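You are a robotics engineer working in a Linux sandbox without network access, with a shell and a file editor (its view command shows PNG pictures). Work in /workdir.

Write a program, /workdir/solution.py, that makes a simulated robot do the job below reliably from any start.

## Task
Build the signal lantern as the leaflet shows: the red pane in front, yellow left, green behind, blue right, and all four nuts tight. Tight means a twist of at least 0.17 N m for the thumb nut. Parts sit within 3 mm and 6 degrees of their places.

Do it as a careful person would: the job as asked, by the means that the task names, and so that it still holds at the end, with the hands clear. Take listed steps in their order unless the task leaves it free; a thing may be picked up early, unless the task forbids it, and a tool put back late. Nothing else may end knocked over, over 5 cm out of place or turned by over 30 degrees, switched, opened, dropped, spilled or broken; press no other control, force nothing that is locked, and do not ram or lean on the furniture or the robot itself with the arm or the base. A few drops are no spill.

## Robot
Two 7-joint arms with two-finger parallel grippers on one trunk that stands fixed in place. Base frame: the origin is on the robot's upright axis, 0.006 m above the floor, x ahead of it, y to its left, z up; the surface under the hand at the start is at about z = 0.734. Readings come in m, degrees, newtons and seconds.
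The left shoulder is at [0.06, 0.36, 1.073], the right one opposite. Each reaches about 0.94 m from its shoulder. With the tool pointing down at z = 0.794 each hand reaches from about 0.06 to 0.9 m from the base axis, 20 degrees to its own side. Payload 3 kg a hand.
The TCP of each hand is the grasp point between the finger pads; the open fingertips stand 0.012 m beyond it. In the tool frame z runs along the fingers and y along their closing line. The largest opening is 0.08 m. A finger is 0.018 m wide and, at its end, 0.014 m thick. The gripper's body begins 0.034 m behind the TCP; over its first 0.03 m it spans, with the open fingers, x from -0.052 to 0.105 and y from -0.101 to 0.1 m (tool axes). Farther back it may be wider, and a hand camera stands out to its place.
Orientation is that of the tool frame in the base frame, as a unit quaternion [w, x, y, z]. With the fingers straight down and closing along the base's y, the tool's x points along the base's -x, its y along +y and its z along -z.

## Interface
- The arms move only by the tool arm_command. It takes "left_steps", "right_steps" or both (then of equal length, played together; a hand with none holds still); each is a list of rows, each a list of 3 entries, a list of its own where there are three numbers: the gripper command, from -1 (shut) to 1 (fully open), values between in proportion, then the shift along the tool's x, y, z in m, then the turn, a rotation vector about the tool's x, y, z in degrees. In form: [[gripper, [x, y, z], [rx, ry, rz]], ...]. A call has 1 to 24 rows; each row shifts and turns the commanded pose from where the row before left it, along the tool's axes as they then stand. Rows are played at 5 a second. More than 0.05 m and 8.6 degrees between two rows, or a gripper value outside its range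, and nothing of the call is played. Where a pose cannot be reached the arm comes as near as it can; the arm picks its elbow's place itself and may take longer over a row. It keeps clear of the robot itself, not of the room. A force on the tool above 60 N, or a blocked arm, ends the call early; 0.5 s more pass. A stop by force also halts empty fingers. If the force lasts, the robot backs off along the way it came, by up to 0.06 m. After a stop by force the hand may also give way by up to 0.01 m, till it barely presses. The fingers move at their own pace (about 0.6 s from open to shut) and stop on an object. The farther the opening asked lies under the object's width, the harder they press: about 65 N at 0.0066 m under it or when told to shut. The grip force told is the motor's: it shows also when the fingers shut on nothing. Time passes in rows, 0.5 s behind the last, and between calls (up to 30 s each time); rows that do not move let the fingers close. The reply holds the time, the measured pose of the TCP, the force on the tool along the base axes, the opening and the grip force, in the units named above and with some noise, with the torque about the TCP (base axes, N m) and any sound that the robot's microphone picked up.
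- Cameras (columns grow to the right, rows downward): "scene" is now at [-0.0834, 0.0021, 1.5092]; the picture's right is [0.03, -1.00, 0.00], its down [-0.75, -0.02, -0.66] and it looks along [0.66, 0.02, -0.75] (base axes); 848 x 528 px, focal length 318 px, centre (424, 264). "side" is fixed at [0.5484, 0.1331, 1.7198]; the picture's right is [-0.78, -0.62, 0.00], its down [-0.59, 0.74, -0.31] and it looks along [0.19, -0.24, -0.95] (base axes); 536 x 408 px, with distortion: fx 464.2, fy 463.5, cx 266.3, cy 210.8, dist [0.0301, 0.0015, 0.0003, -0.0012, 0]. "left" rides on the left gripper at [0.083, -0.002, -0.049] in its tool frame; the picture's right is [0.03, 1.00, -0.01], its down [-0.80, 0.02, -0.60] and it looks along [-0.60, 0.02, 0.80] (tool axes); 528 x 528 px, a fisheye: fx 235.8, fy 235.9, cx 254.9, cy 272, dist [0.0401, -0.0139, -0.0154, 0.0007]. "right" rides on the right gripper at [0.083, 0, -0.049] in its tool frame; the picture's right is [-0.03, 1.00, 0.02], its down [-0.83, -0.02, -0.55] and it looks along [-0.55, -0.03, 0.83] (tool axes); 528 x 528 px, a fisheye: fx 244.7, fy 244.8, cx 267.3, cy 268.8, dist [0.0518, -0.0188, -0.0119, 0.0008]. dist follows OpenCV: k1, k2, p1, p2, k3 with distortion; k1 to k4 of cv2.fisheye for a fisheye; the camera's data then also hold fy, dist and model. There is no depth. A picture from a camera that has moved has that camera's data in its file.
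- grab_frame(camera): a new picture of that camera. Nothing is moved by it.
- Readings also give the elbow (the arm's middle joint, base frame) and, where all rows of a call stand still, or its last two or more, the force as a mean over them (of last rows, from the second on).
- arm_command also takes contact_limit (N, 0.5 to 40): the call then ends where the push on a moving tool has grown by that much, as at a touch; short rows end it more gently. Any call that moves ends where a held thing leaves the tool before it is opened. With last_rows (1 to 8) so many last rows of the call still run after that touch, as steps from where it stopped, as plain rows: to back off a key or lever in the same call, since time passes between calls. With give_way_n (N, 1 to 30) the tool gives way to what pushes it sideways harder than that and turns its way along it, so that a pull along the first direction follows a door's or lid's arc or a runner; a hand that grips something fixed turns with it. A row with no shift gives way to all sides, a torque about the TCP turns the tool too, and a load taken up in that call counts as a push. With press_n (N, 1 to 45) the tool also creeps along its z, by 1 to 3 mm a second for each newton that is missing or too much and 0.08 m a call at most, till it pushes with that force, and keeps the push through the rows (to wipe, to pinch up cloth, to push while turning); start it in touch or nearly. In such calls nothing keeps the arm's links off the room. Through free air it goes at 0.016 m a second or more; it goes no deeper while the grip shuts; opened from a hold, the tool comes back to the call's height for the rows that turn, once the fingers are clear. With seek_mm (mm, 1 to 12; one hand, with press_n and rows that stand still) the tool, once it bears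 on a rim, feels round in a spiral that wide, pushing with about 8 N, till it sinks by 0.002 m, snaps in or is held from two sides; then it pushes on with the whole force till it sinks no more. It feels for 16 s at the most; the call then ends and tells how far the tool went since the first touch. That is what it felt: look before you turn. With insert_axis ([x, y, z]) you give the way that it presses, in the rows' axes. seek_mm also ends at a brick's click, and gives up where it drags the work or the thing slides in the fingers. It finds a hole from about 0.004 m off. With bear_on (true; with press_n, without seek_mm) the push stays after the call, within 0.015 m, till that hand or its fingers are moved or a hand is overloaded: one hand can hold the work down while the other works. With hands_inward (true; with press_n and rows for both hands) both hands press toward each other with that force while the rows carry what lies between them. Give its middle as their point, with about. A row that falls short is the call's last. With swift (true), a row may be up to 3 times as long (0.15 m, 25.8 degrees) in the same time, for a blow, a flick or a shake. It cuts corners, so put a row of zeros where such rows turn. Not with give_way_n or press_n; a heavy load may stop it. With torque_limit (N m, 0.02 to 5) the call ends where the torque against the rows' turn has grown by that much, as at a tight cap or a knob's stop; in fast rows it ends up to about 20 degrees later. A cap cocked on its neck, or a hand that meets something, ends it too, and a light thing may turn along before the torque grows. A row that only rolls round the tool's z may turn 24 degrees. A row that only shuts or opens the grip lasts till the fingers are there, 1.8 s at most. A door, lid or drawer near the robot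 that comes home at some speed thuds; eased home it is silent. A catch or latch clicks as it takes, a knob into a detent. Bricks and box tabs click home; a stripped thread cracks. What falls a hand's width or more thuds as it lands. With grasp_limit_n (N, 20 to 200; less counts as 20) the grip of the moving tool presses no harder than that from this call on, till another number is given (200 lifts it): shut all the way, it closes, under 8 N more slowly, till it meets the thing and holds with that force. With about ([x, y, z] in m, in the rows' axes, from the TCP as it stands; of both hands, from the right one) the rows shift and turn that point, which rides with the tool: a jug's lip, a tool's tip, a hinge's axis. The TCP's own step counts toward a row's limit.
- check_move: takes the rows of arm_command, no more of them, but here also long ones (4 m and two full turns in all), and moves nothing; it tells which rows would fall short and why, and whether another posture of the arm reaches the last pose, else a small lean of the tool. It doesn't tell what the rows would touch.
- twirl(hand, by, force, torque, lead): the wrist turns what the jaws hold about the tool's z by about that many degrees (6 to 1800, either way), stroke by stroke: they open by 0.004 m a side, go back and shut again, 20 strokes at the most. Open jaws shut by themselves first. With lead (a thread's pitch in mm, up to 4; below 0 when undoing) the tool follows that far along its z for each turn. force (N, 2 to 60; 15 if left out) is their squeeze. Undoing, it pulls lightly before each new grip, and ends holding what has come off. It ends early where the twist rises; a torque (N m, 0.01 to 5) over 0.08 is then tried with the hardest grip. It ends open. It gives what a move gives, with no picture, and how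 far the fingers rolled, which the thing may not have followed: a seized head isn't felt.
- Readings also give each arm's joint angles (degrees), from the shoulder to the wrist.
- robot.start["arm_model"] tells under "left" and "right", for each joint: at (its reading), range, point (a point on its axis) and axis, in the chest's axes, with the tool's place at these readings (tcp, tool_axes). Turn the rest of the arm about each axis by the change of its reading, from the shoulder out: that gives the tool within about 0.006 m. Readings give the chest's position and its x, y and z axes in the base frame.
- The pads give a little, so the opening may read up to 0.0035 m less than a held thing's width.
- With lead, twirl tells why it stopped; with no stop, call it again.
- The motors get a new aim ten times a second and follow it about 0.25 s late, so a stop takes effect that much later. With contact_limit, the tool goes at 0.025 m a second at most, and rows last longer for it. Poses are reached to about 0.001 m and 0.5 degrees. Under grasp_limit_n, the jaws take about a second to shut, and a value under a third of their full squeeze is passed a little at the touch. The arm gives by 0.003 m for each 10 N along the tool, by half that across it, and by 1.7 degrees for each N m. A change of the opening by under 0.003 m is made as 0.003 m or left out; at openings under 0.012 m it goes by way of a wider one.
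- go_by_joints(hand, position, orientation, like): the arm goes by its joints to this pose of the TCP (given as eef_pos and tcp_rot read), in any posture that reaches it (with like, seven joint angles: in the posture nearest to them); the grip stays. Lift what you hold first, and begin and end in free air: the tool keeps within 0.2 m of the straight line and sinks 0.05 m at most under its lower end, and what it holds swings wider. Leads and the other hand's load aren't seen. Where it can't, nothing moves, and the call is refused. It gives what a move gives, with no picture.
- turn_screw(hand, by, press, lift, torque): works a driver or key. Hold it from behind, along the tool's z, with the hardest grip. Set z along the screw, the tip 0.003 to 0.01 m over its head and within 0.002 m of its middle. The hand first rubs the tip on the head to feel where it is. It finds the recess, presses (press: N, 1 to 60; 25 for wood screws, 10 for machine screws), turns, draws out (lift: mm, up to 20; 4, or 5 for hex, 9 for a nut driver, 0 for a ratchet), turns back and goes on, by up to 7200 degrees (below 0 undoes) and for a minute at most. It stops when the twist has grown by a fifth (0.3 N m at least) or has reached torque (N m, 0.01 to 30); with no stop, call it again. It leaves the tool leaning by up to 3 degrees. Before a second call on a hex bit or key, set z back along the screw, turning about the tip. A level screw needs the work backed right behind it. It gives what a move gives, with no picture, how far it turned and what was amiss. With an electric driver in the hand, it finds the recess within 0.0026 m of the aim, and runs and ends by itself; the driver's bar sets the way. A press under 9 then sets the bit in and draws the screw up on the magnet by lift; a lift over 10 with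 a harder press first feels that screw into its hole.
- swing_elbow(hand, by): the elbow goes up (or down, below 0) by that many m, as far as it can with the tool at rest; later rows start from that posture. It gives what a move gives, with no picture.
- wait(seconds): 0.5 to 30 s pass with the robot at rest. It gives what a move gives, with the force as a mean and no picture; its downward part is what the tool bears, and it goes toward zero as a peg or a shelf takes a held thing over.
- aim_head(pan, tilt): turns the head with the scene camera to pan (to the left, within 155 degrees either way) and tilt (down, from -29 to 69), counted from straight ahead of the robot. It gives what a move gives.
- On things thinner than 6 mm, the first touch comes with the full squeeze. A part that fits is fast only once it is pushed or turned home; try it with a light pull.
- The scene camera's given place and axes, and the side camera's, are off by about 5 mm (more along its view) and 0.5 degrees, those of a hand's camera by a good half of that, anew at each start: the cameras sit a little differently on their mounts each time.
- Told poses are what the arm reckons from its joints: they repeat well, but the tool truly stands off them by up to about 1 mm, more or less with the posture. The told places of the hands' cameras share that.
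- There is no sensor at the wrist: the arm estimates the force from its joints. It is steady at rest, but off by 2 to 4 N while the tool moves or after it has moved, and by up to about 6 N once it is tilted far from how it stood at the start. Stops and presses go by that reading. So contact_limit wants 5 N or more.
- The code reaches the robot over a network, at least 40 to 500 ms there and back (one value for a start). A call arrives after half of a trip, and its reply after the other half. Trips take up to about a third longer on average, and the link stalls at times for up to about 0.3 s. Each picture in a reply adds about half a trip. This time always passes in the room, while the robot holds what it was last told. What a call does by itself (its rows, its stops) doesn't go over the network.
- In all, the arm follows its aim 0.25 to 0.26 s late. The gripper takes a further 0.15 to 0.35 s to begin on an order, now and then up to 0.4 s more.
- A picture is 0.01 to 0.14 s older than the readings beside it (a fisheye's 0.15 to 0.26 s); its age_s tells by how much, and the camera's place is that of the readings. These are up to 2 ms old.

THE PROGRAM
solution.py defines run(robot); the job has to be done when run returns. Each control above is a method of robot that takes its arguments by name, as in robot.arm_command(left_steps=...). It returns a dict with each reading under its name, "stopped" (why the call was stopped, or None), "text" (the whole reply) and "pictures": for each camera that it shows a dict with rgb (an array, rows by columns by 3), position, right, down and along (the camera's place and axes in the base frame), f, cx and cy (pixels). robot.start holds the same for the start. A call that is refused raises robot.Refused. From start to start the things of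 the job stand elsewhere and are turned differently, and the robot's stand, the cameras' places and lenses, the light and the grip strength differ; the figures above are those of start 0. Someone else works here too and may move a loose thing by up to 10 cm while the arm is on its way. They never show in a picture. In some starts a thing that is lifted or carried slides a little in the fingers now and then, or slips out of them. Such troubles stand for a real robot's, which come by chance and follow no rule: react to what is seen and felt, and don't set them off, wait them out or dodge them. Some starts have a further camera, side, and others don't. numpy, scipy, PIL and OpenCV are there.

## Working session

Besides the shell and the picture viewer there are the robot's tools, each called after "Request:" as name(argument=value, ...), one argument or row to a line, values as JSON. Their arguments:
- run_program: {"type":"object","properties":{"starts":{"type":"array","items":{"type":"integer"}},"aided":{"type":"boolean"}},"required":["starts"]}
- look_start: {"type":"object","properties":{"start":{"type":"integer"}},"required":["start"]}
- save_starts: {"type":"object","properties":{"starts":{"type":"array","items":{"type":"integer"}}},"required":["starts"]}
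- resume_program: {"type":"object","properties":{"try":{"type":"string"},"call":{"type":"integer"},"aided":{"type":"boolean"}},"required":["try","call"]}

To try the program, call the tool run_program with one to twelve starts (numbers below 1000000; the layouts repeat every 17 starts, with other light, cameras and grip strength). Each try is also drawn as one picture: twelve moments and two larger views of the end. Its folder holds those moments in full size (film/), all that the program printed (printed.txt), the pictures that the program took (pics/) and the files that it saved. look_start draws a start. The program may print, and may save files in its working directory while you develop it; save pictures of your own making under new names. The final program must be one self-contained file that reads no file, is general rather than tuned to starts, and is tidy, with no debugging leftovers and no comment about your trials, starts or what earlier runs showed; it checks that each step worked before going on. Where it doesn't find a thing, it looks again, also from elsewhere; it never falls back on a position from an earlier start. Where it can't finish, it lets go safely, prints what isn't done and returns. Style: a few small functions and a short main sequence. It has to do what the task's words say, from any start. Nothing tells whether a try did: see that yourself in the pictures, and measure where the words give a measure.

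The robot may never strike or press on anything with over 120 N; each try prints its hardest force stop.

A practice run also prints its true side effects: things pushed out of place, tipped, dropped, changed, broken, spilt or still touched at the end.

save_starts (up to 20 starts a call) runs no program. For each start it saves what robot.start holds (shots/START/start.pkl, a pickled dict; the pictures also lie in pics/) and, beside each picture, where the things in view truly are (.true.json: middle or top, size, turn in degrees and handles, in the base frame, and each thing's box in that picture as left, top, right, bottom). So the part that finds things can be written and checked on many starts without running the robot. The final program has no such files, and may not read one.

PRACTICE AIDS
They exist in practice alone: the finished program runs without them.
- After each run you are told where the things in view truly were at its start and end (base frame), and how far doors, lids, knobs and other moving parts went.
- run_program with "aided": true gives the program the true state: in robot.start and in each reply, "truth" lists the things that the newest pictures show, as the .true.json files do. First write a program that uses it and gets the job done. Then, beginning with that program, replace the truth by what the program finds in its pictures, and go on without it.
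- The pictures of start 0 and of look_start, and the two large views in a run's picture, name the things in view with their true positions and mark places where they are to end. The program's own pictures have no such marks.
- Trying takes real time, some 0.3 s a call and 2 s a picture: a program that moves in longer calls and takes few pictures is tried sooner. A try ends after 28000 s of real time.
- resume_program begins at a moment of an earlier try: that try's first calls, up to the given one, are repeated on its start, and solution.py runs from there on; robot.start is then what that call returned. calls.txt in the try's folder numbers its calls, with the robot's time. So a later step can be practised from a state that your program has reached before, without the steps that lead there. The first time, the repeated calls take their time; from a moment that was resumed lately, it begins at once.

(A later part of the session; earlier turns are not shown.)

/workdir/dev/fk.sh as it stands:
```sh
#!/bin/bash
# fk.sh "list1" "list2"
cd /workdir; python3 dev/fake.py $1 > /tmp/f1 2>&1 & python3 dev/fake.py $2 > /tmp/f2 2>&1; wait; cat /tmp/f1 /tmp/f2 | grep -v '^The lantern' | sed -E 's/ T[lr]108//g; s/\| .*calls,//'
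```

```bash
cd /workdir && timeout 570 dev/fk.sh "0 1 2 3 4 5 6 7 8" "9 10 11 12 13 14 15 16" | cut -c1-260
```

```text
0 site(0.63,-0.04) DRAWright -12.0 0.068 [-0.08 -0.    0.  ] site(0.63,-0.04) ca/l po/l po/l po/l po/l ye/r gr/r re/r bl/r ro/l nu/r nu/l nu/l nu/l  49s cpu 0 checks
1 site(0.60,-0.06) DRAWright -12.0 0.130 [-0.05 -0.02  0.  ] site(0.60,-0.06) ca/l po/r po/l po/l po/l ye/r gr/r re/r bl/r ro/r nu/r nu/r nu/l nu/l Tl102  35s cpu 0 checks
2 site(0.51,0.04) ca/l po/l po/l po/l8 po/l16 ye/r gr/r re/r (4.9) bl/r16L3 ro/l nu/r nu/l nu/l nu/l  28s cpu 4 checks
3 site(0.64,-0.01) DRAWleft -12.0 0.069 [-0.04  0.02  0.  ] site(0.64,-0.01) ca/l po/l po/l po/l po/l ye/r gr/r re/r bl/r ro/r nu/l nu/l nu/l Tr102 nu/l8  22s cpu 0 checks
4 site(0.62,-0.03) DRAWleft -12.0 0.050 [-0.1  -0.03  0.  ] site(0.62,-0.03) ca/l po/l po/l po/l po/l ye/r gr/r re/r bl/r ro/l nu/r nu/r nu/l nu/l  16s cpu 0 checks
5 site(0.46,-0.20) DRAWright -12.0 0.297 [-0.06 -0.03  0.  ] site(0.46,-0.20) ca/l po/r po/l po/l po/l ye/r gr/r re/r bl/r ro/r nu/r nu/l nu/r nu/l  26s cpu 0 checks
6 site(0.63,-0.02) ro/l SET site(0.63,-0.02) DRAWright -11.0 0.034 [-0.16 -0.02  0.  ] site(0.63,-0.02) ca/l po/l po/l po/l po/l8 ye/r (7.2) gr/r9L3 re/r bl/r ro/l nu/l nu/l nu/r nu/l  13s cpu 0 checks
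7 site(0.48,0.03) ca/l po/l po/l po/l po/l ye/r (5.0) gr/r6L6 re/r bl/r ro/l nu/l nu/l nu/l nu/l8  17s cpu 0 checks
8 site(0.64,-0.01) DRAWleft -12.0 0.081 [-0.04  0.    0.  ] site(0.64,-0.01) ca/l po/l po/l po/l po/l ye/r gr/r re/r bl/r ro/l nu/l nu/l nu/l nu/l  14s cpu 0 checks
9 site(0.54,0.04) ca/l po/l po/l po/l po/l ye/r gr/r re/r bl/r ro/r nu/l nu/l nu/l nu/l  19s cpu 0 checks
10 site(0.58,0.02) ca/l po/l po/l po/l po/l ye/r (5.7) gr/r10L6 (4.7) re/r16 bl/r ro/r nu/l nu/l nu/l Tr102 nu/l  15s cpu 0 checks
11 site(0.63,0.01) DRAWleft -12.0 0.039 [-0.12 -0.02  0.  ] site(0.63,0.01) ca/l po/l po/l po/l po/l ye/r gr/r re/r bl/r ro/l nu/l nu/l nu/l nu/l8  24s cpu 0 checks
12 site(0.60,-0.07) ro/l SET site(0.60,-0.07) DRAWleft -12.0 0.030 [-0.1   0.02  0.  ] site(0.60,-0.07) (7.5) ca/r32 SET ca/r po/l po/l8 po/l24 (4.4) po/l24 ye/r gr/r re/r bl/r ro/l nu/l nu/l nu/l nu/l  30s cpu 31 checks
13 site(0.54,-0.13) ro/l SET site(0.54,-0.13) DRAWright -11.9 0.047 [-0.23 -0.01  0.  ] site(0.54,-0.13) (5.8) ca/l16 po/l po/l po/l po/l ye/r gr/r re/r bl/r ro/l nu/l nu/l nu/l nu/l  18s cpu 0 checks
14 site(0.63,0.02) ro/l SET site(0.63,0.02) DRAWleft -12.0 0.031 [-0.13 -0.    0.  ] site(0.63,0.02) ca/l po/l po/l po/l po/l ye/r gr/r3L3 (5.9) re/r3L3 bl/r ro/l nu/r nu/l nu/l nu/l  17s cpu 0 checks
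15 site(0.55,0.00) (6.2) ca/l16 po/l po/l po/l po/l ye/r gr/r re/r bl/r ro/l nu/l nu/l nu/l nu/l  29s cpu 0 checks
16 site(0.59,-0.08) ro/l SET site(0.59,-0.08) DRAWright -12.0 0.091 [-0.12 -0.    0.  ] site(0.59,-0.08) ca/l po/l po/l po/l po/l ye/r gr/r re/r bl/r ro/l nu/r nu/l nu/l nu/l  23s cpu 0 checks
```

Request:
run_program(
  starts=[627,615,601,698,699,701,704,706,709,710,711,713],
)

```text
start 627: the program ran to its end; ended at 2277 s after 1496 calls; force stops 4, the hardest at 71 N; side effects: none; picture: runs/045_start627/film.png
truly, at the start (base frame, m): lantern base middle [0.552, 0.003, 0.804], turned -92.0 degrees; lantern candle middle [0.825, 0.005, 0.767], turned -2.0 degrees; corner post middle [0.716, 0.254, 0.796], turned -87.0 degrees; corner post middle [0.718, 0.202, 0.796], turned -95.0 degrees; corner post middle [0.72, 0.15, 0.796], turned 92.0 degrees; corner post middle [0.722, 0.098, 0.796], turned 92.0 degrees; blue pane middle [0.791, -0.181, 0.795], turned 124.0 degrees; red pane middle [0.744, -0.213, 0.795], turned -56.0 degrees; green pane middle [0.729, -0.09, 0.795], turned -56.0 degrees; yellow pane middle [0.682, -0.122, 0.795], turned 124.0 degrees; lantern roof middle [0.479, -0.191, 0.776], turned 124.0 degrees; thumb nut middle [0.658, 0.151, 0.748], turned -79.0 degrees; thumb nut middle [0.636, 0.232, 0.748], turned -60.0 degrees; thumb nut middle [0.546, 0.181, 0.748], turned -78.0 degrees; thumb nut middle [0.546, 0.137, 0.748], turned 45.0 degrees; pane rack middle [0.736, -0.152, 0.753], turned -56.0 degrees
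truly, at the end (base frame, m): lantern base middle [0.565, -0.025, 0.804], turned 159.0 degrees; lantern candle middle [0.565, -0.025, 0.782], turned 172.0 degrees; corner post middle [0.626, 0.002, 0.805], turned 160.0 degrees; corner post middle [0.592, -0.086, 0.805], turned 159.0 degrees; corner post middle [0.503, -0.052, 0.805], turned -21.0 degrees; corner post middle [0.537, 0.037, 0.805], turned -21.0 degrees; blue pane middle [0.52, -0.008, 0.804], turned -111.0 degrees; red pane middle [0.581, 0.019, 0.804], turned 158.0 degrees; green pane middle [0.546, -0.069, 0.804], turned 159.0 degrees; yellow pane middle [0.609, -0.043, 0.804], turned -111.0 degrees; lantern roof middle [0.563, -0.025, 0.89], turned -22.0 degrees; thumb nut middle [0.626, 0.002, 0.879], turned -34.0 degrees; thumb nut middle [0.626, 0.002, 0.865], turned -169.0 degrees; thumb nut middle [0.503, -0.052, 0.865], turned -171.0 degrees; thumb nut middle [0.538, 0.036, 0.865], turned -77.0 degrees
Trying again: the right hand was stopped: stopped in row 4 (right hand): the held thing left the tool; the commanded pose is now the measured one.
Trying again: the left hand was stopped: stopped in row 5 (left hand): the held thing left the tool; the commanded pose is now the measured one.
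Trying again: the nut is not on its stud.
Trying again: the right hand was stopped: stopped in row 3 (right hand): the force on the tool passed its limit at 67 N (the readings are from after the stop); the commanded pose is now the measured one.
Trying again: the right hand was stopped: stopped in row 3 (right hand): the force on the tool passed its limit at 68 N (the readings are from after the stop); the commanded pose is now the measured one.
Trying again: the right hand was stopped: stopped in row 2 (right hand): the force on the tool passed its limit at 70 N (the readings are from after the stop); the commanded pose is now the measured one.
Trying again: the right hand was stopped: stopped in row 3 (right hand): the force on the tool passed its limit at 71 N (the readings are from after the stop); the commanded pose is now the measured one.
The lantern is built and its nuts are tight.

start 615: the program ran to its end; ended at 1730 s after 879 calls; force stops 0; side effects: none; picture: runs/045_start615/film.png
truly, at the start (base frame, m): lantern base middle [0.679, -0.026, 0.797], turned 114.0 degrees; lantern candle middle [0.523, -0.076, 0.759], turned 95.0 degrees; corner post middle [0.761, 0.244, 0.789], turned 10.0 degrees; corner post middle [0.772, 0.192, 0.789], turned 102.0 degrees; corner post middle [0.783, 0.141, 0.789], turned 102.0 degrees; corner post middle [0.793, 0.089, 0.789], turned 102.0 degrees; blue pane middle [0.78, -0.338, 0.788], turned 84.0 degrees; red pane middle [0.848, -0.232, 0.788], turned -96.0 degrees; green pane middle [0.791, -0.226, 0.788], turned 84.0 degrees; yellow pane middle [0.837, -0.343, 0.788], turned -96.0 degrees; lantern roof middle [0.584, -0.306, 0.769], turned -67.0 degrees; thumb nut middle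 [0.641, 0.123, 0.74], turned -58.0 degrees; thumb nut middle [0.696, 0.234, 0.74], turned -151.0 degrees; thumb nut middle [0.478, 0.132, 0.74], turned 47.0 degrees; thumb nut middle [0.563, 0.215, 0.74], turned 122.0 degrees; post rack middle [0.777, 0.167, 0.744], turned -78.0 degrees
truly, at the end (base frame, m): lantern base middle [0.642, -0.01, 0.797], turned 112.0 degrees; lantern candle middle [0.642, -0.01, 0.775], turned 86.0 degrees; corner post middle [0.579, 0.017, 0.798], turned 25.0 degrees; corner post middle [0.705, -0.036, 0.798], turned 112.0 degrees; corner post middle [0.668, 0.054, 0.798], turned 112.0 degrees; corner post middle [0.616, -0.073, 0.798], turned 112.0 degrees; blue pane middle [0.624, 0.036, 0.798], turned 22.0 degrees; red pane middle [0.688, 0.008, 0.798], turned -68.0 degrees; green pane middle [0.597, -0.028, 0.798], turned 112.0 degrees; yellow pane middle [0.661, -0.055, 0.798], turned -158.0 degrees; lantern roof middle [0.643, -0.009, 0.885], turned -68.0 degrees; thumb nut middle [0.705, -0.036, 0.859], turned -143.0 degrees; thumb nut middle [0.579, 0.017, 0.859], turned 64.0 degrees; thumb nut middle [0.668, 0.053, 0.859], turned -71.0 degrees; thumb nut middle [0.616, -0.073, 0.859], turned -4.0 degrees
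The lantern is built and its nuts are tight.

start 601: the program ran to its end; ended at 2134 s after 1268 calls; force stops 0; side effects: none; picture: runs/045_start601/film.png
truly, at the start (base frame, m): lantern base middle [0.79, -0.002, 0.801], turned -97.0 degrees; lantern candle middle [0.623, 0.352, 0.761], turned -42.0 degrees; corner post middle [0.75, 0.303, 0.793], turned -61.0 degrees; corner post middle [0.779, 0.255, 0.793], turned 123.0 degrees; corner post middle [0.808, 0.207, 0.793], turned 121.0 degrees; corner post middle [0.837, 0.158, 0.793], turned 121.0 degrees; blue pane middle [0.821, -0.3, 0.792], turned -67.0 degrees; red pane middle [0.831, -0.166, 0.792], turned 113.0 degrees; green pane middle [0.877, -0.276, 0.792], turned 112.0 degrees; yellow pane middle [0.775, -0.19, 0.792], turned 114.0 degrees; lantern roof middle [0.552, -0.03, 0.771], turned 113.0 degrees; thumb nut middle [0.657, 0.121, 0.74], turned -56.0 degrees; thumb nut middle [0.652, 0.261, 0.74], turned -95.0 degrees; thumb nut middle [0.511, 0.102, 0.74], turned 71.0 degrees; thumb nut middle [0.533, 0.149, 0.74], turned -122.0 degrees
truly, at the end (base frame, m): lantern base middle [0.635, -0.023, 0.801], turned -95.0 degrees; lantern candle middle [0.635, -0.023, 0.777], turned -92.0 degrees; corner post middle [0.589, 0.032, 0.803], turned -95.0 degrees; corner post middle [0.579, -0.07, 0.803], turned 85.0 degrees; corner post middle [0.682, -0.08, 0.803], turned 84.0 degrees; corner post middle [0.691, 0.023, 0.803], turned -5.0 degrees; blue pane middle [0.63, -0.075, 0.802], turned 175.0 degrees; red pane middle [0.585, -0.02, 0.802], turned 85.0 degrees; green pane middle [0.687, -0.029, 0.802], turned 85.0 degrees; yellow pane middle [0.64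, 0.028, 0.802], turned -5.0 degrees; lantern roof middle [0.635, -0.024, 0.895], turned 85.0 degrees; thumb nut middle [0.691, 0.023, 0.868], turned 134.0 degrees; thumb nut middle [0.589, 0.033, 0.868], turned 104.0 degrees; thumb nut middle [0.681, -0.079, 0.868], turned -58.0 degrees; thumb nut middle [0.579, -0.07, 0.868], turned 88.0 degrees
Trying again: the left hand was stopped: stopped in row 3 (left hand): the held thing left the tool; the commanded pose is now the measured one.
Trying again: the left hand was stopped: stopped in row 13 (left hand): the held thing left the tool; the commanded pose is now the measured one.
The lantern is built and its nuts are tight.

start 698: the program ran to its end; ended at 1981 s after 910 calls; force stops 0; side effects: none; picture: runs/045_start698/film.png
truly, at the start (base frame, m): lantern base middle [0.65, -0.043, 0.807], turned -120.0 degrees; lantern candle middle [0.777, 0.102, 0.77], turned -138.0 degrees; corner post middle [0.693, 0.243, 0.799], turned 85.0 degrees; corner post middle [0.689, 0.192, 0.799], turned 85.0 degrees; corner post middle [0.685, 0.14, 0.799], turned -100.0 degrees; corner post middle [0.681, 0.089, 0.799], turned 175.0 degrees; blue pane middle [0.741, -0.27, 0.798], turned 84.0 degrees; red pane middle [0.797, -0.276, 0.798], turned -96.0 degrees; green pane middle [0.785, -0.384, 0.798], turned -96.0 degrees; yellow pane middle [0.729, -0.378, 0.798], turned 84.0 degrees; lantern roof middle [0.598, -0.279, 0.78], turned 64.0 degrees; thumb nut middle [0.528, 0.101, 0.752], turned -64.0 degrees; thumb nut middle [0.52, 0.189, 0.752], turned -130.0 degrees; thumb nut middle [0.504, 0.048, 0.752], turned -70.0 degrees; thumb nut middle [0.606, 0.281, 0.752], turned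 -63.0 degrees; post rack middle [0.687, 0.166, 0.756], turned -95.0 degrees
truly, at the end (base frame, m): lantern base middle [0.61, -0.05, 0.807], turned -120.0 degrees; lantern candle middle [0.61, -0.05, 0.785], turned -92.0 degrees; corner post middle [0.592, 0.014, 0.809], turned 61.0 degrees; corner post middle [0.546, -0.067, 0.809], turned 61.0 degrees; corner post middle [0.673, -0.033, 0.809], turned -120.0 degrees; corner post middle [0.627, -0.114, 0.809], turned 150.0 degrees; blue pane middle [0.587, -0.09, 0.808], turned 150.0 degrees; red pane middle [0.569, -0.027, 0.808], turned -120.0 degrees; green pane middle [0.65, -0.074, 0.808], turned -120.0 degrees; yellow pane middle [0.634, -0.009, 0.808], turned 150.0 degrees; lantern roof middle [0.611, -0.05, 0.893], turned 60.0 degrees; thumb nut middle [0.627, -0.114, 0.868], turned 61.0 degrees; thumb nut middle [0.592, 0.014, 0.868], turned -25.0 degrees; thumb nut middle [0.673, -0.033, 0.868], turned -11.0 degrees; thumb nut middle [0.546, -0.068, 0.868], turned -19.0 degrees
Trying again: the nut is no longer where it was.
The lantern is built and its nuts are tight.

start 699: the program ran to its end; ended at 2166 s after 986 calls; force stops 0; side effects: none; picture: runs/045_start699/film.png
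truly, at the start (base frame, m): lantern base middle [0.508, 0.037, 0.807], turned -150.0 degrees; lantern candle middle [0.679, 0.367, 0.77], turned 84.0 degrees; corner post middle [0.792, 0.26, 0.799], turned 109.0 degrees; corner post middle [0.808, 0.212, 0.799], turned 109.0 degrees; corner post middle [0.824, 0.164, 0.799], turned 109.0 degrees; corner post middle [0.841, 0.115, 0.799], turned 16.0 degrees; blue pane middle [0.816, -0.015, 0.798], turned 91.0 degrees; red pane middle [0.762, -0.124, 0.798], turned 91.0 degrees; green pane middle [0.818, -0.123, 0.798], turned -89.0 degrees; yellow pane middle [0.761, -0.016, 0.798], turned -89.0 degrees; lantern roof middle [0.582, -0.166, 0.78], turned 131.0 degrees; thumb nut middle [0.671, 0.233, 0.752], turned -93.0 degrees; thumb nut middle [0.552, 0.274, 0.752], turned -85.0 degrees; thumb nut middle [0.576, 0.189, 0.752], turned -97.0 degrees; thumb nut middle [0.568, 0.332, 0.752], turned -65.0 degrees; pane rack middle [0.789, -0.07, 0.757], turned -89.0 degrees
truly, at the end (base frame, m): lantern base middle [0.511, 0.035, 0.807], turned -153.0 degrees; lantern candle middle [0.511, 0.035, 0.786], turned 66.0 degrees; corner post middle [0.531, 0.098, 0.808], turned 117.0 degrees; corner post middle [0.574, 0.015, 0.808], turned 117.0 degrees; corner post middle [0.449, 0.056, 0.808], turned 117.0 degrees; corner post middle [0.491, -0.027, 0.808], turned 116.0 degrees; blue pane middle [0.47, 0.015, 0.808], turned 117.0 degrees; red pane middle [0.49, 0.077, 0.808], turned 27.0 degrees; green pane middle [0.532, -0.006, 0.808], turned -153.0 degrees; yellow pane middle [0.553, 0.055, 0.808], turned -63.0 degrees; lantern roof middle [0.512, 0.035, 0.892], turned 27.0 degrees; thumb nut middle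 [0.574, 0.015, 0.867], turned -53.0 degrees; thumb nut middle [0.449, 0.055, 0.867], turned -169.0 degrees; thumb nut middle [0.532, 0.097, 0.867], turned -61.0 degrees; thumb nut middle [0.491, -0.027, 0.867], turned -93.0 degrees
Trying again: the nut is not in the left hand.
The lantern is built and its nuts are tight.

start 701: the program ran to its end; ended at 2351 s after 1132 calls; force stops 0; side effects: none; picture: runs/045_start701/film.png
truly, at the start (base frame, m): lantern base middle [0.719, 0.0, 0.811], turned 94.0 degrees; lantern candle middle [0.591, 0.09, 0.773], turned 145.0 degrees; corner post middle [0.723, 0.277, 0.803], turned 104.0 degrees; corner post middle [0.735, 0.226, 0.803], turned 104.0 degrees; corner post middle [0.748, 0.175, 0.803], turned -76.0 degrees; corner post middle [0.76, 0.124, 0.803], turned 104.0 degrees; blue pane middle [0.695, -0.182, 0.802], turned 117.0 degrees; red pane middle [0.694, -0.307, 0.802], turned -63.0 degrees; green pane middle [0.745, -0.281, 0.802], turned 117.0 degrees; yellow pane middle [0.644, -0.208, 0.802], turned -63.0 degrees; lantern roof middle [0.434, -0.113, 0.783], turned -88.0 degrees; thumb nut middle [0.591, 0.156, 0.754], turned -82.0 degrees; thumb nut middle [0.63, 0.229, 0.754], turned -61.0 degrees; thumb nut middle [0.489, 0.151, 0.754], turned -86.0 degrees; thumb nut middle [0.522, 0.217, 0.754], turned -87.0 degrees; pane rack middle [0.695, -0.244, 0.76], turned -63.0 degrees
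truly, at the end (base frame, m): lantern base middle [0.62, -0.029, 0.811], turned 89.0 degrees; lantern candle middle [0.62, -0.029, 0.789], turned 129.0 degrees; corner post middle [0.668, 0.019, 0.813], turned 89.0 degrees; corner post middle [0.573, 0.02, 0.812], turned 89.0 degrees; corner post middle [0.667, -0.077, 0.812], turned -91.0 degrees; corner post middle [0.572, -0.075, 0.812], turned 89.0 degrees; blue pane middle [0.621, 0.02, 0.812], turned -1.0 degrees; red pane middle [0.668, -0.029, 0.812], turned -91.0 degrees; green pane middle [0.573, -0.028, 0.812], turned 89.0 degrees; yellow pane middle [0.619, -0.076, 0.812], turned 178.0 degrees; lantern roof middle [0.62, -0.029, 0.898], turned -91.0 degrees; thumb nut middle [0.571, -0.076, 0.873], turned -159.0 degrees; thumb nut middle [0.573, 0.02, 0.873], turned -105.0 degrees; thumb nut middle [0.668, 0.018, 0.873], turned -131.0 degrees; thumb nut middle [0.667, -0.077, 0.873], turned -141.0 degrees
Trying again: the nut is not in the right hand.
The lantern is built and its nuts are tight.

start 704: the program ran to its end; ended at 1535 s after 868 calls; force stops 0; side effects: none; picture: runs/045_start704/film.png
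truly, at the start (base frame, m): lantern base middle [0.484, 0.025, 0.796], turned 113.0 degrees; lantern candle middle [0.743, 0.007, 0.758], turned 100.0 degrees; corner post middle [0.79, 0.278, 0.788], turned 75.0 degrees; corner post middle [0.776, 0.226, 0.788], turned 68.0 degrees; corner post middle [0.762, 0.175, 0.788], turned 75.0 degrees; corner post middle [0.748, 0.123, 0.788], turned 165.0 degrees; blue pane middle [0.841, -0.248, 0.787], turned 83.0 degrees; red pane middle [0.783, -0.24, 0.787], turned 83.0 degrees; green pane middle [0.856, -0.136, 0.787], turned -97.0 degrees; yellow pane middle [0.798, -0.128, 0.787], turned -97.0 degrees; lantern roof middle [0.471, -0.258, 0.767], turned 145.0 degrees; thumb nut middle [0.495, 0.162, 0.738], turned -90.0 degrees; thumb nut middle [0.675, 0.272, 0.738], turned -89.0 degrees; thumb nut middle [0.508, 0.217, 0.738], turned 48.0 degrees; thumb nut middle [0.691, 0.123, 0.738], turned -67.0 degrees; post rack middle [0.769, 0.2, 0.742], turned -105.0 degrees
truly, at the end (base frame, m): lantern base middle [0.485, 0.026, 0.796], turned 113.0 degrees; lantern candle middle [0.485, 0.026, 0.773], turned 94.0 degrees; corner post middle [0.549, 0.0, 0.797], turned 114.0 degrees; corner post middle [0.46, -0.038, 0.797], turned 23.0 degrees; corner post middle [0.421, 0.051, 0.797], turned 112.0 degrees; corner post middle [0.511, 0.09, 0.797], turned -156.0 degrees; blue pane middle [0.466, 0.07, 0.797], turned 23.0 degrees; red pane middle [0.531, 0.044, 0.797], turned 113.0 degrees; green pane middle [0.44, 0.006, 0.797], turned -67.0 degrees; yellow pane middle [0.505, -0.02, 0.797], turned -157.0 degrees; lantern roof middle [0.486, 0.026, 0.885], turned 113.0 degrees; thumb nut middle [0.421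, 0.051, 0.859], turned -23.0 degrees; thumb nut middle [0.46, -0.038, 0.859], turned -55.0 degrees; thumb nut middle [0.511, 0.09, 0.859], turned 74.0 degrees; thumb nut middle [0.549, 0.0, 0.859], turned -53.0 degrees
The lantern is built and its nuts are tight.

start 706: the program ran to its end; ended at 1686 s after 848 calls; force stops 0; side effects: none; picture: runs/045_start706/film.png
truly, at the start (base frame, m): lantern base middle [0.541, 0.04, 0.81], turned -112.0 degrees; lantern candle middle [0.732, 0.075, 0.77], turned -8.0 degrees; corner post middle [0.794, 0.342, 0.802], turned -78.0 degrees; corner post middle [0.8, 0.286, 0.802], turned -172.0 degrees; corner post middle [0.805, 0.23, 0.802], turned 96.0 degrees; corner post middle [0.81, 0.174, 0.802], turned -78.0 degrees; blue pane middle [0.803, -0.12, 0.801], turned 93.0 degrees; red pane middle [0.81, -0.238, 0.801], turned 93.0 degrees; green pane middle [0.749, -0.242, 0.801], turned 93.0 degrees; yellow pane middle [0.742, -0.124, 0.801], turned 93.0 degrees; lantern roof middle [0.611, -0.204, 0.78], turned 96.0 degrees; thumb nut middle [0.618, 0.224, 0.75], turned 40.0 degrees; thumb nut middle [0.602, 0.172, 0.75], turned -87.0 degrees; thumb nut middle [0.682, 0.279, 0.75], turned -2.0 degrees; thumb nut middle [0.573, 0.371, 0.75], turned -60.0 degrees; pane rack middle [0.776, -0.181, 0.755], turned -87.0 degrees
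truly, at the end (base frame, m): lantern base middle [0.541, 0.039, 0.81], turned -113.0 degrees; lantern candle middle [0.541, 0.039, 0.786], turned -47.0 degrees; corner post middle [0.514, 0.106, 0.812], turned -111.0 degrees; corner post middle [0.609, 0.067, 0.812], turned 156.0 degrees; corner post middle [0.569, -0.027, 0.812], turned 67.0 degrees; corner post middle [0.474, 0.012, 0.812], turned -114.0 degrees; blue pane middle [0.523, -0.007, 0.811], turned 157.0 degrees; red pane middle [0.495, 0.06, 0.811], turned 67.0 degrees; green pane middle [0.589, 0.02, 0.811], turned 67.0 degrees; yellow pane middle [0.562, 0.087, 0.811], turned 157.0 degrees; lantern roof middle [0.542, 0.04, 0.904], turned 67.0 degrees; thumb nut middle [0.514, 0.106, 0.876], turned -112.0 degrees; thumb nut middle [0.608, 0.067, 0.876], turned 111.0 degrees; thumb nut middle [0.474, 0.012, 0.876], turned 162.0 degrees; thumb nut middle [0.568, -0.027, 0.876], turned 123.0 degrees
The lantern is built and its nuts are tight.

start 709: the program ran to its end; ended at 1902 s after 1095 calls; force stops 0; side effects: none; picture: runs/045_start709/film.png
truly, at the start (base frame, m): lantern base middle [0.699, -0.087, 0.796], turned -92.0 degrees; lantern candle middle [0.878, -0.076, 0.76], turned -19.0 degrees; corner post middle [0.836, 0.235, 0.789], turned 101.0 degrees; corner post middle [0.843, 0.185, 0.789], turned 99.0 degrees; corner post middle [0.851, 0.134, 0.789], turned 99.0 degrees; corner post middle [0.859, 0.083, 0.789], turned 99.0 degrees; blue pane middle [0.787, -0.369, 0.788], turned 87.0 degrees; red pane middle [0.793, -0.261, 0.788], turned -93.0 degrees; green pane middle [0.849, -0.264, 0.788], turned -93.0 degrees; yellow pane middle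 [0.843, -0.372, 0.788], turned 87.0 degrees; lantern roof middle [0.522, -0.123, 0.769], turned 131.0 degrees; thumb nut middle [0.683, 0.067, 0.741], turned -110.0 degrees; thumb nut middle [0.743, 0.073, 0.741], turned -60.0 degrees; thumb nut middle [0.767, 0.191, 0.741], turned -100.0 degrees; thumb nut middle [0.727, 0.134, 0.741], turned -48.0 degrees; pane rack middle [0.818, -0.317, 0.746], turned -93.0 degrees
truly, at the end (base frame, m): lantern base middle [0.6, -0.072, 0.796], turned -91.0 degrees; lantern candle middle [0.6, -0.072, 0.775], turned 11.0 degrees; corner post middle [0.552, -0.118, 0.798], turned 89.0 degrees; corner post middle [0.554, -0.024, 0.798], turned 89.0 degrees; corner post middle [0.647, -0.026, 0.798], turned 89.0 degrees; corner post middle [0.646, -0.119, 0.798], turned 89.0 degrees; blue pane middle [0.6, -0.118, 0.797], turned -1.0 degrees; red pane middle [0.552, -0.071, 0.797], turned -91.0 degrees; green pane middle [0.646, -0.073, 0.797], turned -91.0 degrees; yellow pane middle [0.601, -0.025, 0.797], turned -1.0 degrees; lantern roof middle [0.6, -0.072, 0.882], turned 89.0 degrees; thumb nut middle [0.647, -0.026, 0.857], turned -106.0 degrees; thumb nut middle [0.646, -0.119, 0.857], turned -41.0 degrees; thumb nut middle [0.552, -0.118, 0.857], turned -142.0 degrees; thumb nut middle [0.554, -0.024, 0.857], turned -17.0 degrees
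Trying again: no candle is to be seen that a hand can get at.
Trying again: the candle is no longer where it was.
The lantern is built and its nuts are tight.

start 710: the program ran to its end; ended at 1839 s after 936 calls; force stops 0; side effects: none; picture: runs/045_start710/film.png
truly, at the start (base frame, m): lantern base middle [0.773, -0.118, 0.806], turned -86.0 degrees; lantern candle middle [0.848, 0.082, 0.766], turned -170.0 degrees; corner post middle [0.732, 0.213, 0.798], turned -179.0 degrees; corner post middle [0.731, 0.157, 0.798], turned 89.0 degrees; corner post middle [0.73, 0.1, 0.798], turned 89.0 degrees; corner post middle [0.729, 0.044, 0.798], turned -85.0 degrees; blue pane middle [0.738, -0.441, 0.797], turned 80.0 degrees; red pane middle [0.697, -0.313, 0.797], turned 80.0 degrees; green pane middle [0.758, -0.324, 0.797], turned 80.0 degrees; yellow pane middle [0.677, -0.431, 0.797], turned 80.0 degrees; lantern roof middle [0.467, -0.167, 0.776], turned -165.0 degrees; thumb nut middle [0.582, 0.05, 0.745], turned -89.0 degrees; thumb nut middle [0.488, 0.017, 0.745], turned -113.0 degrees; thumb nut middle [0.483, 0.109, 0.745], turned -75.0 degrees; thumb nut middle [0.58, 0.199, 0.745], turned -130.0 degrees; post rack middle [0.73, 0.128, 0.75], turned -91.0 degrees
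truly, at the end (base frame, m): lantern base middle [0.55, -0.121, 0.806], turned -87.0 degrees; lantern candle middle [0.551, -0.122, 0.782], turned -77.0 degrees; corner post middle [0.502, -0.176, 0.808], turned -177.0 degrees; corner post middle [0.599, -0.067, 0.808], turned 93.0 degrees; corner post middle [0.496, -0.073, 0.808], turned 93.0 degrees; corner post middle [0.605, -0.17, 0.808], turned -87.0 degrees; blue pane middle [0.554, -0.173, 0.807], turned 3.0 degrees; red pane middle [0.499, -0.125, 0.807], turned 92.0 degrees; green pane middle [0.602, -0.117, 0.807], turned 93.0 degrees; yellow pane middle [0.548, -0.069, 0.807], turned 3.0 degrees; lantern roof middle [0.551, -0.121, 0.9], turned -86.0 degrees; thumb nut middle [0.496, -0.073, 0.873], turned -162.0 degrees; thumb nut middle [0.599, -0.067, 0.873], turned 157.0 degrees; thumb nut middle [0.604, -0.17, 0.873], turned -149.0 degrees; thumb nut middle [0.502, -0.176, 0.873], turned 133.0 degrees
The lantern is built and its nuts are tight.

start 711: the program ran to its end; ended at 3312 s after 2365 calls; force stops 0; side effects: none; picture: runs/045_start711/film.png
truly, at the start (base frame, m): lantern base middle [0.763, 0.022, 0.815], turned 4.0 degrees; lantern candle middle [0.648, 0.364, 0.776], turned 43.0 degrees; corner post middle [0.789, 0.371, 0.807], turned 83.0 degrees; corner post middle [0.787, 0.317, 0.807], turned -99.0 degrees; corner post middle [0.784, 0.262, 0.807], turned 87.0 degrees; corner post middle [0.782, 0.207, 0.807], turned 87.0 degrees; blue pane middle [0.807, -0.24, 0.806], turned -72.0 degrees; red pane middle [0.864, -0.222, 0.806], turned 108.0 degrees; green pane middle [0.828, -0.112, 0.806], turned 108.0 degrees; yellow pane middle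 [0.771, -0.131, 0.806], turned -72.0 degrees; lantern roof middle [0.58, 0.084, 0.786], turned -68.0 degrees; thumb nut middle [0.56, 0.209, 0.756], turned -88.0 degrees; thumb nut middle [0.642, 0.262, 0.756], turned -67.0 degrees; thumb nut middle [0.503, 0.276, 0.756], turned -88.0 degrees; thumb nut middle [0.553, 0.293, 0.756], turned -62.0 degrees; post rack middle [0.786, 0.289, 0.76], turned -93.0 degrees
truly, at the end (base frame, m): lantern base middle [0.475, 0.132, 0.815], turned 6.0 degrees; corner post middle [0.519, 0.186, 0.817], turned 6.0 degrees; corner post middle [0.42, 0.176, 0.817], turned -83.0 degrees; corner post middle [0.529, 0.088, 0.817], turned 96.0 degrees; corner post middle [0.431, 0.077, 0.817], turned 96.0 degrees; blue pane middle [0.524, 0.138, 0.816], turned -84.0 degrees; red pane middle [0.48, 0.083, 0.816], turned 6.0 degrees; green pane middle [0.469, 0.182, 0.816], turned -174.0 degrees; yellow pane middle [0.426, 0.125, 0.816], turned -84.0 degrees; lantern roof middle [0.475, 0.131, 0.906], turned 6.0 degrees; thumb nut middle [0.529, 0.087, 0.879], turned -34.0 degrees; thumb nut middle [0.43, 0.077, 0.879], turned -26.0 degrees; thumb nut middle [0.519, 0.186, 0.879], turned 25.0 degrees; thumb nut middle [0.42, 0.176, 0.879], turned 55.0 degrees
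Trying again: the right hand was stopped: stopped in row 4 (right hand): the held thing left the tool; the commanded pose is now the measured one.
Trying again: the left hand was stopped: stopped in row 8 (left hand): the held thing left the tool; the commanded pose is now the measured one.
Trying again: the left hand was stopped: stopped in row 21 (left hand): the held thing left the tool; the commanded pose is now the measured one.
Trying again: no hand can get at the nut.
Trying again: no hand can get at the nut.
Trying again: no hand can get at the nut.
The lantern is built and its nuts are tight.

start 713: the program ran to its end; ended at 1893 s after 1002 calls; force stops 0; side effects: none; picture: runs/045_start713/film.png
truly, at the start (base frame, m): lantern base middle [0.71, -0.076, 0.807], turned -178.0 degrees; lantern candle middle [0.494, -0.235, 0.768], turned 103.0 degrees; corner post middle [0.717, 0.23, 0.799], turned 93.0 degrees; corner post middle [0.72, 0.176, 0.799], turned 93.0 degrees; corner post middle [0.723, 0.121, 0.799], turned 93.0 degrees; corner post middle [0.726, 0.066, 0.799], turned 93.0 degrees; blue pane middle [0.787, -0.38, 0.798], turned -72.0 degrees; red pane middle [0.751, -0.27, 0.798], turned -72.0 degrees; green pane middle [0.729, -0.398, 0.798], turned -72.0 degrees; yellow pane middle [0.694, -0.288, 0.798], turned -72.0 degrees; lantern roof middle [0.469, -0.053, 0.778], turned -58.0 degrees; thumb nut middle [0.519, 0.117, 0.748], turned 103.0 degrees; thumb nut middle [0.606, 0.134, 0.748], turned -132.0 degrees; thumb nut middle [0.625, 0.081, 0.748], turned -66.0 degrees; thumb nut middle [0.577, 0.09, 0.748], turned -72.0 degrees; post rack middle [0.721, 0.148, 0.752], turned -87.0 degrees
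truly, at the end (base frame, m): lantern base middle [0.594, -0.08, 0.807], turned -178.0 degrees; lantern candle middle [0.594, -0.08, 0.784], turned 104.0 degrees; corner post middle [0.642, -0.028, 0.809], turned 92.0 degrees; corner post middle [0.542, -0.031, 0.809], turned 92.0 degrees; corner post middle [0.646, -0.128, 0.809], turned 92.0 degrees; corner post middle [0.546, -0.131, 0.809], turned 92.0 degrees; blue pane middle [0.544, -0.082, 0.808], turned -88.0 degrees; red pane middle [0.593, -0.029, 0.808], turned -178.0 degrees; green pane middle [0.595, -0.13, 0.808], turned -178.0 degrees; yellow pane middle [0.644, -0.078, 0.808], turned -87.0 degrees; lantern roof middle [0.595, -0.08, 0.899], turned 2.0 degrees; thumb nut middle [0.642, -0.028, 0.872], turned -171.0 degrees; thumb nut middle [0.542, -0.031, 0.872], turned -17.0 degrees; thumb nut middle [0.646, -0.128, 0.872], turned 12.0 degrees; thumb nut middle [0.546, -0.131, 0.872], turned -30.0 degrees
The lantern is built and its nuts are tight.
```

```bash
cd /workdir; L=runs/045_start627/log.txt; n=$(grep -n "fitted? roof" $L | tail -1 | cut -d: -f1); sed -n "$n,\$p" $L | grep -v -E "^\[[0-9]+\]    +(\.|play|base|->)|home\?|unwind|slide |plan |\] +(nip|stroke)" | cut -c1-170 | head -90
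```

```text
[495] fitted? roof 0.7691 [ 0.023 -0.307  0.   ] [0] 
[495] take nut left -2 0.0 0.2066 lean 0.0 0.0
[499] spot nut [0.929] [0.379 0.383 0.   ] 
[510] sight [-0.21 -0.06  0.16  0.11 -0.23 -0.01 -0.52  0.88  0.59  0.21 -0.11  0.61  0.88] 0.77 [1.   0.44 0.92 0.95 0.   0.8  0.   0.44 0.61 0.   0.77 0.   0.89 0.71]
[514] sight [-0.16 -0.01  0.12  0.08 -0.13 -0.   -0.26  0.14  0.19 -0.02 -0.33  0.72  0.94] 0.77 [0.98 0.4  0.97 0.95 0.   0.79 0.   0.44 0.62 0.   0.78 0.   0.9  0.68]
[528] sight [ 0.    0.    0.    0.    0.    0.    0.26  0.01 -0.39 -0.05  0.1   0.37  0.74] 0.8 [0.96 0.94 0.   0.8  0.   0.42 0.56 0.   0.79 0.   0.96 0.84]
[528] fitted? nut 0.8604 [-0.75  1.36  0.  ] [0] 
[528] tighten left 54 -54 31.9431
[533] sight [ 0.    0.    0.    0.    0.    0.   -0.2  -0.11 -0.25 -0.22 -0.31  0.27  0.56] 0.8 [0.71 0.94 0.84 0.94 0.   0.44 0.95 0.   0.   0.   0.78 0.85]
[579] twists 0.19 -0.03
[582] twists 0.28 0.02
[585] twists 0.21 0.01
[588] twists 0.33 -0.06
[588] tight 2052
[595] cand roof 0.79 [ 0.536 -0.009  0.891] 69 0 
[595] spot roof [0.371 0.794] [-15.966 -12.038  -0.001] 
[595] take nut left 5 0.0 0.2762 lean 0.0 0.0
[599] spot nut [0.946] [ 0.036 -0.143  0.   ] 
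[610] sight [ 0.01 -0.03 -0.01 -0.08  0.01  0.    0.29 -1.28 -0.46  0.31 -0.18 -0.06 -0.27] 0.87 [1.   0.62 0.41 0.99 0.   0.85 0.   0.71 0.   0.   0.   0.54 1.   0.88]
[614] sight [-0.15 -0.02  0.11 -0.07 -0.15  0.    0.14  0.02 -0.08 -0.02 -0.09 -0.21 -0.16] 0.84 [0.98 0.82 0.3  1.   0.   0.87 0.   0.71 0.   0.   0.   0.54 1.   0.88]
[624] sight [-0.19 -0.03  0.13 -0.03 -0.07  0.01 -0.3  -0.03 -0.03  0.03 -0.25 -0.16 -0.39] 0.84 [0.87 0.82 0.26 0.98 0.   0.9  0.   0.7  0.   0.   0.   0.54 1.   0.86]
[632] sight [ 0.    0.    0.    0.    0.    0.    0.75 -0.88  0.18  0.25 -0.24 -0.2  -0.16] 0.86 [0.07 1.   0.   0.87 0.   0.69 0.   0.   0.   0.51 1.   0.86]
[632] fitted? nut 0.7582 [-0.69   1.593  0.   ] [0] 
[632] tighten right 54 -54 40.2949
[640] sight [ 0.    0.    0.    0.    0.    0.    0.49  0.74 -0.58  0.27 -0.66 -1.32  0.03] 0.74 [0.93 0.88 0.   0.42 0.89 0.   0.   0.59 0.69 0.75 0.78 0.9 ]
[686] twists 0.29 0.11
[689] twists 0.25 0.12
[689] tight 2052
[696] spot roof [0.87] [13.263  2.169  0.   ] 
[696] take nut left 49 0.0 0.1633 lean 0.0 0.0
[702] spot nut [0.939] [-0.234 -0.501  0.   ] 
[715] TROUBLE the left hand was stopped: stopped in row 5 (left hand): the held thing left the tool; the commanded pose is now the measured one
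[756] spot roof [0.852] [0.104 0.176 0.   ] 
[756] fitted? nut 0.0395 [-4.363 -3.126  0.   ] [0] 
[756] fitted? nut 0.0218 [ 0.09  -2.491  0.   ] [0] 
[756] again [('pane rack', 0.87), ('post rack', 0.95), ('nut', 0.89)]
[756] cand nut 0.86 [0.629 0.097 0.748] 0 0 
[756] cand nut 0.74 [0.596 0.017 0.766] 144 90 
[756] cand nut 0.59 [0.712 0.249 0.774] 96 90 
[756] cand nut 0.56 [0.535 0.059 0.877] 128 90 
[756] cand nut 0.51 [0.535 0.068 0.873] 0 0 
[756] cand nut 0.51 [0.714 0.198 0.774] 96 90 
[756] cand nut 0.51 [ 0.568 -0.074  0.873] 0 0 
[756] take nut left -35 0.0 0.1691 lean 0.0 0.0
[760] cand nut 0.8 [0.629 0.099 0.748] 0 0 
[760] spot nut [0.79  0.792] [0.511 2.469 0.   ] 
[760] take nut left -5 8.0 0.2745 lean 0.0 0.0
[764] spot nut [0.944] [0.182 0.156 0.   ] 
[776] sight [-0.19 -0.09  0.14  0.07 -0.2  -0.09 -0.67  0.21  0.71  0.07 -0.41  0.13 -0.02] 0.77 [0.86 0.64 0.38 0.96 0.   0.96 0.   0.7  0.   0.   0.   0.25 0.99 0.65]
[780] sight [-0.19  0.07  0.11 -0.08  0.19  0.11  0.22  0.08 -0.17 -0.04 -0.3   0.11 -0.04] 0.75 [0.81 0.67 0.12 0.98 0.   0.95 0.   0.69 0.   0.   0.   0.28 0.98 0.7 ]
[796] sight [ 0.    0.    0.    0.    0.    0.   -0.77 -0.45  0.08  0.33 -0.38  0.19 -0.04] 0.78 [0.13 0.96 0.   0.86 0.   0.69 0.   0.   0.   0.34 0.97 0.62]
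[796] fitted? nut 0.8436 [0.275 1.988 0.   ] [0] 
[796] tighten right 54 -54 -68.9093
[805] sight [ 0.    0.    0.    0.    0.    0.    1.1   0.56 -0.13 -0.08 -0.01 -0.71  0.49] 0.72 [1.   0.85 0.92 0.5  0.77 0.   0.   0.69 0.   0.67 0.54 0.86]
[851] twists 0.14 0.1
[854] twists 0.29 0.2
[857] twists 0.16 0.02
[860] twists 0.05 0.1
[863] twists 0.18 0.09
[866] twists 0.14 0.05
[867] TROUBLE the nut is not on its stud
[909] cand roof 0.74 [ 0.56  -0.028  0.891] 1 0 
[909] spot roof [0.297 0.724] [  9.791 -20.023  -0.   ] 
[909] again [('nut', 0.88), ('pane rack', 0.86), ('post rack', 0.92)]
[909] tighten right 54 -54 -31.4679
[917] sight [ 0.    0.    0.    0.    0.    0.    1.31  0.19 -0.78  0.31 -0.28 -0.76  0.18] 0.74 [1.   0.71 0.85 0.67 0.75 0.   0.   0.68 0.   0.75 0.63 0.81]
[925] twists 0.36 0.07
[925] tight 0
[932] cand roof 0.78 [ 0.571 -0.036  0.89 ] 81 0 
[932] spot roof [0.774 0.776] [ 9.727 -7.949  0.   ] 
[1135] take nut left -5 26.0 0.2117 lean 18.0 0.0063
[1141] spot nut [0.94] [-0.413  0.27   0.   ] 
[1154] set down nut [0.862 1.056 2.605] 46.0
[1184] take nut left -132 48.0 0.3482 lean 18.0 -0.0037
[1196] cand nut 0.79 [0.543 0.205 0.752] -110 90 
[1196] spot nut [0.799 0.795] [ 4.38  -1.812  0.   ] 
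[1207] set down nut [ 0.33  -1.37   1.887] 24.0
[1210] take nut right -4 0.0 0.0601 lean 0.0 0.0
[1217] spot nut [0.915] [-1.347  2.64   0.   ] 
[1233] sight [ 0.22  0.02 -0.16 -0.02  0.19 -0.    0.49 -0.19  1.07  0.09 -1.32 -1.06  1.06] 0.7 [0.78 0.55 0.   0.58 0.   0.47 0.   0.   0.   0.65 0.   0.76 0.88 0.62]
[1237] sight [ 0.86  0.03 -0.53 -0.1   0.36 -0.01 -0.14  0.23 -0.14 -0.1  -1.41 -1.01  0.9 ] 0.69 [0.46 0.73 0.12 0.55 0.   0.46 0.   0.   0.   0.66 0.   0.75 0.94 0.61]
[1242] TROUBLE the right hand was stopped: stopped in row 3 (right hand): the force on the tool passed its limit at 67 N (the readings are from after the stop); the comma
[1281] cand roof 0.8 [ 0.572 -0.036  0.891] 81 0 
[1281] spot roof [0.786 0.786] [-0.114  0.234  0.   ] 
[1281] again [('pane rack', 0.86), ('post rack', 0.95)]
[1289] sight [ 0.38 -0.02 -0.24 -0.01  0.18 -0.01  0.26 -0.29  0.03  0.01 -1.38 -0.81  0.99] 0.69 [0.79 0.68 0.25 0.66 0.   0.48 0.   0.   0.   0.63 0.   0.68 0.89 0.59]
[1293] sight [ 0.69  0.04 -0.42 -0.05  0.35 -0.02  0.09  0.27  0.15 -0.06 -1.25 -0.76  0.93] 0.7 [0.47 0.71 0.25 0.63 0.   0.48 0.   0.   0.   0.68 0.   0.69 0.94 0.6 ]
[1298] TROUBLE the right hand was stopped: stopped in row 3 (right hand): the force on the tool passed its limit at 68 N (the readings are from after the stop); the comma
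[1337] spot roof [0.81] [-0.212  0.101  0.   ] 
[1337] again [('pane rack', 0.81), ('post rack', 0.93)]
```

```bash
cd /workdir && sed -n '/^def tighten/,$p' src/80_fitting.py | grep -n DBG; grep -n "def load" -A14 dev/*.py | head -40; grep -n "def bench_of" -A14 dev/*.py | head -20
```

```text
17:                DBG('tight', turned)
dev/d2.py:10:def load(f):
dev/d2.py-11-    r=pickle.load(open(f,'rb')); p=dict(r['pic']); p['rgb']=cv2.imdecode(r['png'],1)
dev/d2.py-12-    v=View(p); v.tool=Pose(*r['tool']); v.screens=[Thing('hand',gripper_shape(r['opening']/MM),v.tool)]
dev/d2.py-13-    v=v.corrected(Pose(*r['error'])); v.balance(r.get('level',.74)); v.rec=r
dev/d2.py-14-    s=r.get('size',MM); mk=lambda n,p:Thing(n.strip(),KINDS[n.strip()].shape,Pose(*p),s)
dev/d2.py-15-    v.base=mk('base',r['base']) if r.get('base') else None
dev/d2.py-16-    v.loose=[mk(*x) for x in r.get('loose',[])]; v.racks=[mk(*x) for x in r.get('racks',[])]
dev/d2.py-17-    v.fitted=[(lambda t:t.at(v.base.pose@t.pose))(mk(*x)) for x in r.get('fitted',[])] if v.base else []
dev/d2.py-18-    v.held=(lambda t:t.at(v.tool@t.pose))(mk(*r['held'])) if r['held'] else None
dev/d2.py-19-    v.things=[t for t in [v.base,*v.fitted,*v.loose,v.held] if t]
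dev/d2.py-20-    return v
dev/d2.py-21-def views(run): return {int(f[-8:-4]):f for f in sorted(glob.glob(f'/workdir/runs/{run}/v*.pkl'))}
dev/d2.py-22-def rot_of(q): return Rotation.from_quat([q[1], q[2], q[3], q[0]]).as_matrix()
dev/d2.py-23-def mkview(p,w=80):
dev/d2.py-24-    v=View(p); v.tool=Pose(rot_of(p['q']),p['p']); v.screens=[Thing('hand',gripper_shape(w),v.tool)]; return v
dev/fake3.py:2:_K=DBG; src=open('/workdir/dev/t31.py').read(); exec(src[src.index('def bench_of'):src.index('CAND=[]')])
dev/fake3.py-3-def DBG(*a,level=1):
dev/fake3.py-4-    if a[0]=='route':
dev/fake3.py-5-        W=np.array(eval(a[1])); B=R.B; flat=B.model(NAME,90,B.level)
dev/fake3.py-6-        hits={t.name for w in W[3:] for t in B.things() if t.name!=NAME and flat.at(Pose(about_z(w[2]),(w[0]/1e3,w[1]/1e3,0))@flat.pose).gap([t])<.001}
dev/fake3.py-7-        LOG.append('R%d/%d%s%.0f%s%s'%(len(W),a[5],a[2][0],a[3],'' if a[4] else 's',hits or ''))
dev/fake3.py-8-    else: _K(*a)
dev/fake3.py-9-for s in map(int,sys.argv[1:]):
dev/fake3.py-10-  k,drops=pickle.load(open(f'runs/drops{s}.pkl','rb')); V=views(f'025_start{s}'); first=max(j for j in V if j<k and len([1 for n,_ in pickle.load(open(V[j],'rb')).get('loose',[]) if n in PANES])==4)
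dev/fake3.py-11-  for NAME,Rm,p in drops:
dev/fake3.py-12-    st=pickle.load(open(f'shots/{s}/start.pkl','rb')); R=Fake(st); B=R.B=Bench(R); H=B.hands; B.__dict__.update(bench_of(load(V[first])).__dict__); B.hands=H; LOG.clear(); t0=time.time(); R.checks=0
dev/fake3.py-13-    before=set(ORDER[:ORDER.index(NAME)]); B.fitted=[B.model(n).at(q) for n in before for q in B.free_places(n)]
dev/fake3.py-14-    B.loose=[t for t in B.loose if t.name not in before and t.name!=NAME]; part=B.model(NAME).at(Pose(Rm,p))
dev/fake3.py-15-    if part.is_plumb() and part.gap(B.things())>.03: continue
dev/fake3.py-16-    near=[t.name for t in B.things() if part.gap([t])<.01]; B.loose.append(part)
--
dev/t31.py:2:def bench_of(v):
dev/t31.py-3-    r=v.rec; B=Bench.__new__(Bench); B.level,B.size,B.base,B.loose=r['level'],r['size'],v.base,list(v.loose); B.hands=[]; B.tight=[]
dev/t31.py-4-    B.fitted=[t.at(v.base.pose.inverse()@t.pose) for t in v.fitted]; B.rim=ConvexHull(r['rim'])
dev/t31.py-5-    B.fixed=[Thing('leaflet',Shape(),Pose(*r['fixed'][0][0]))]; B.fixed[0].shape.boxes=r['fixed'][0][1]; return B
```

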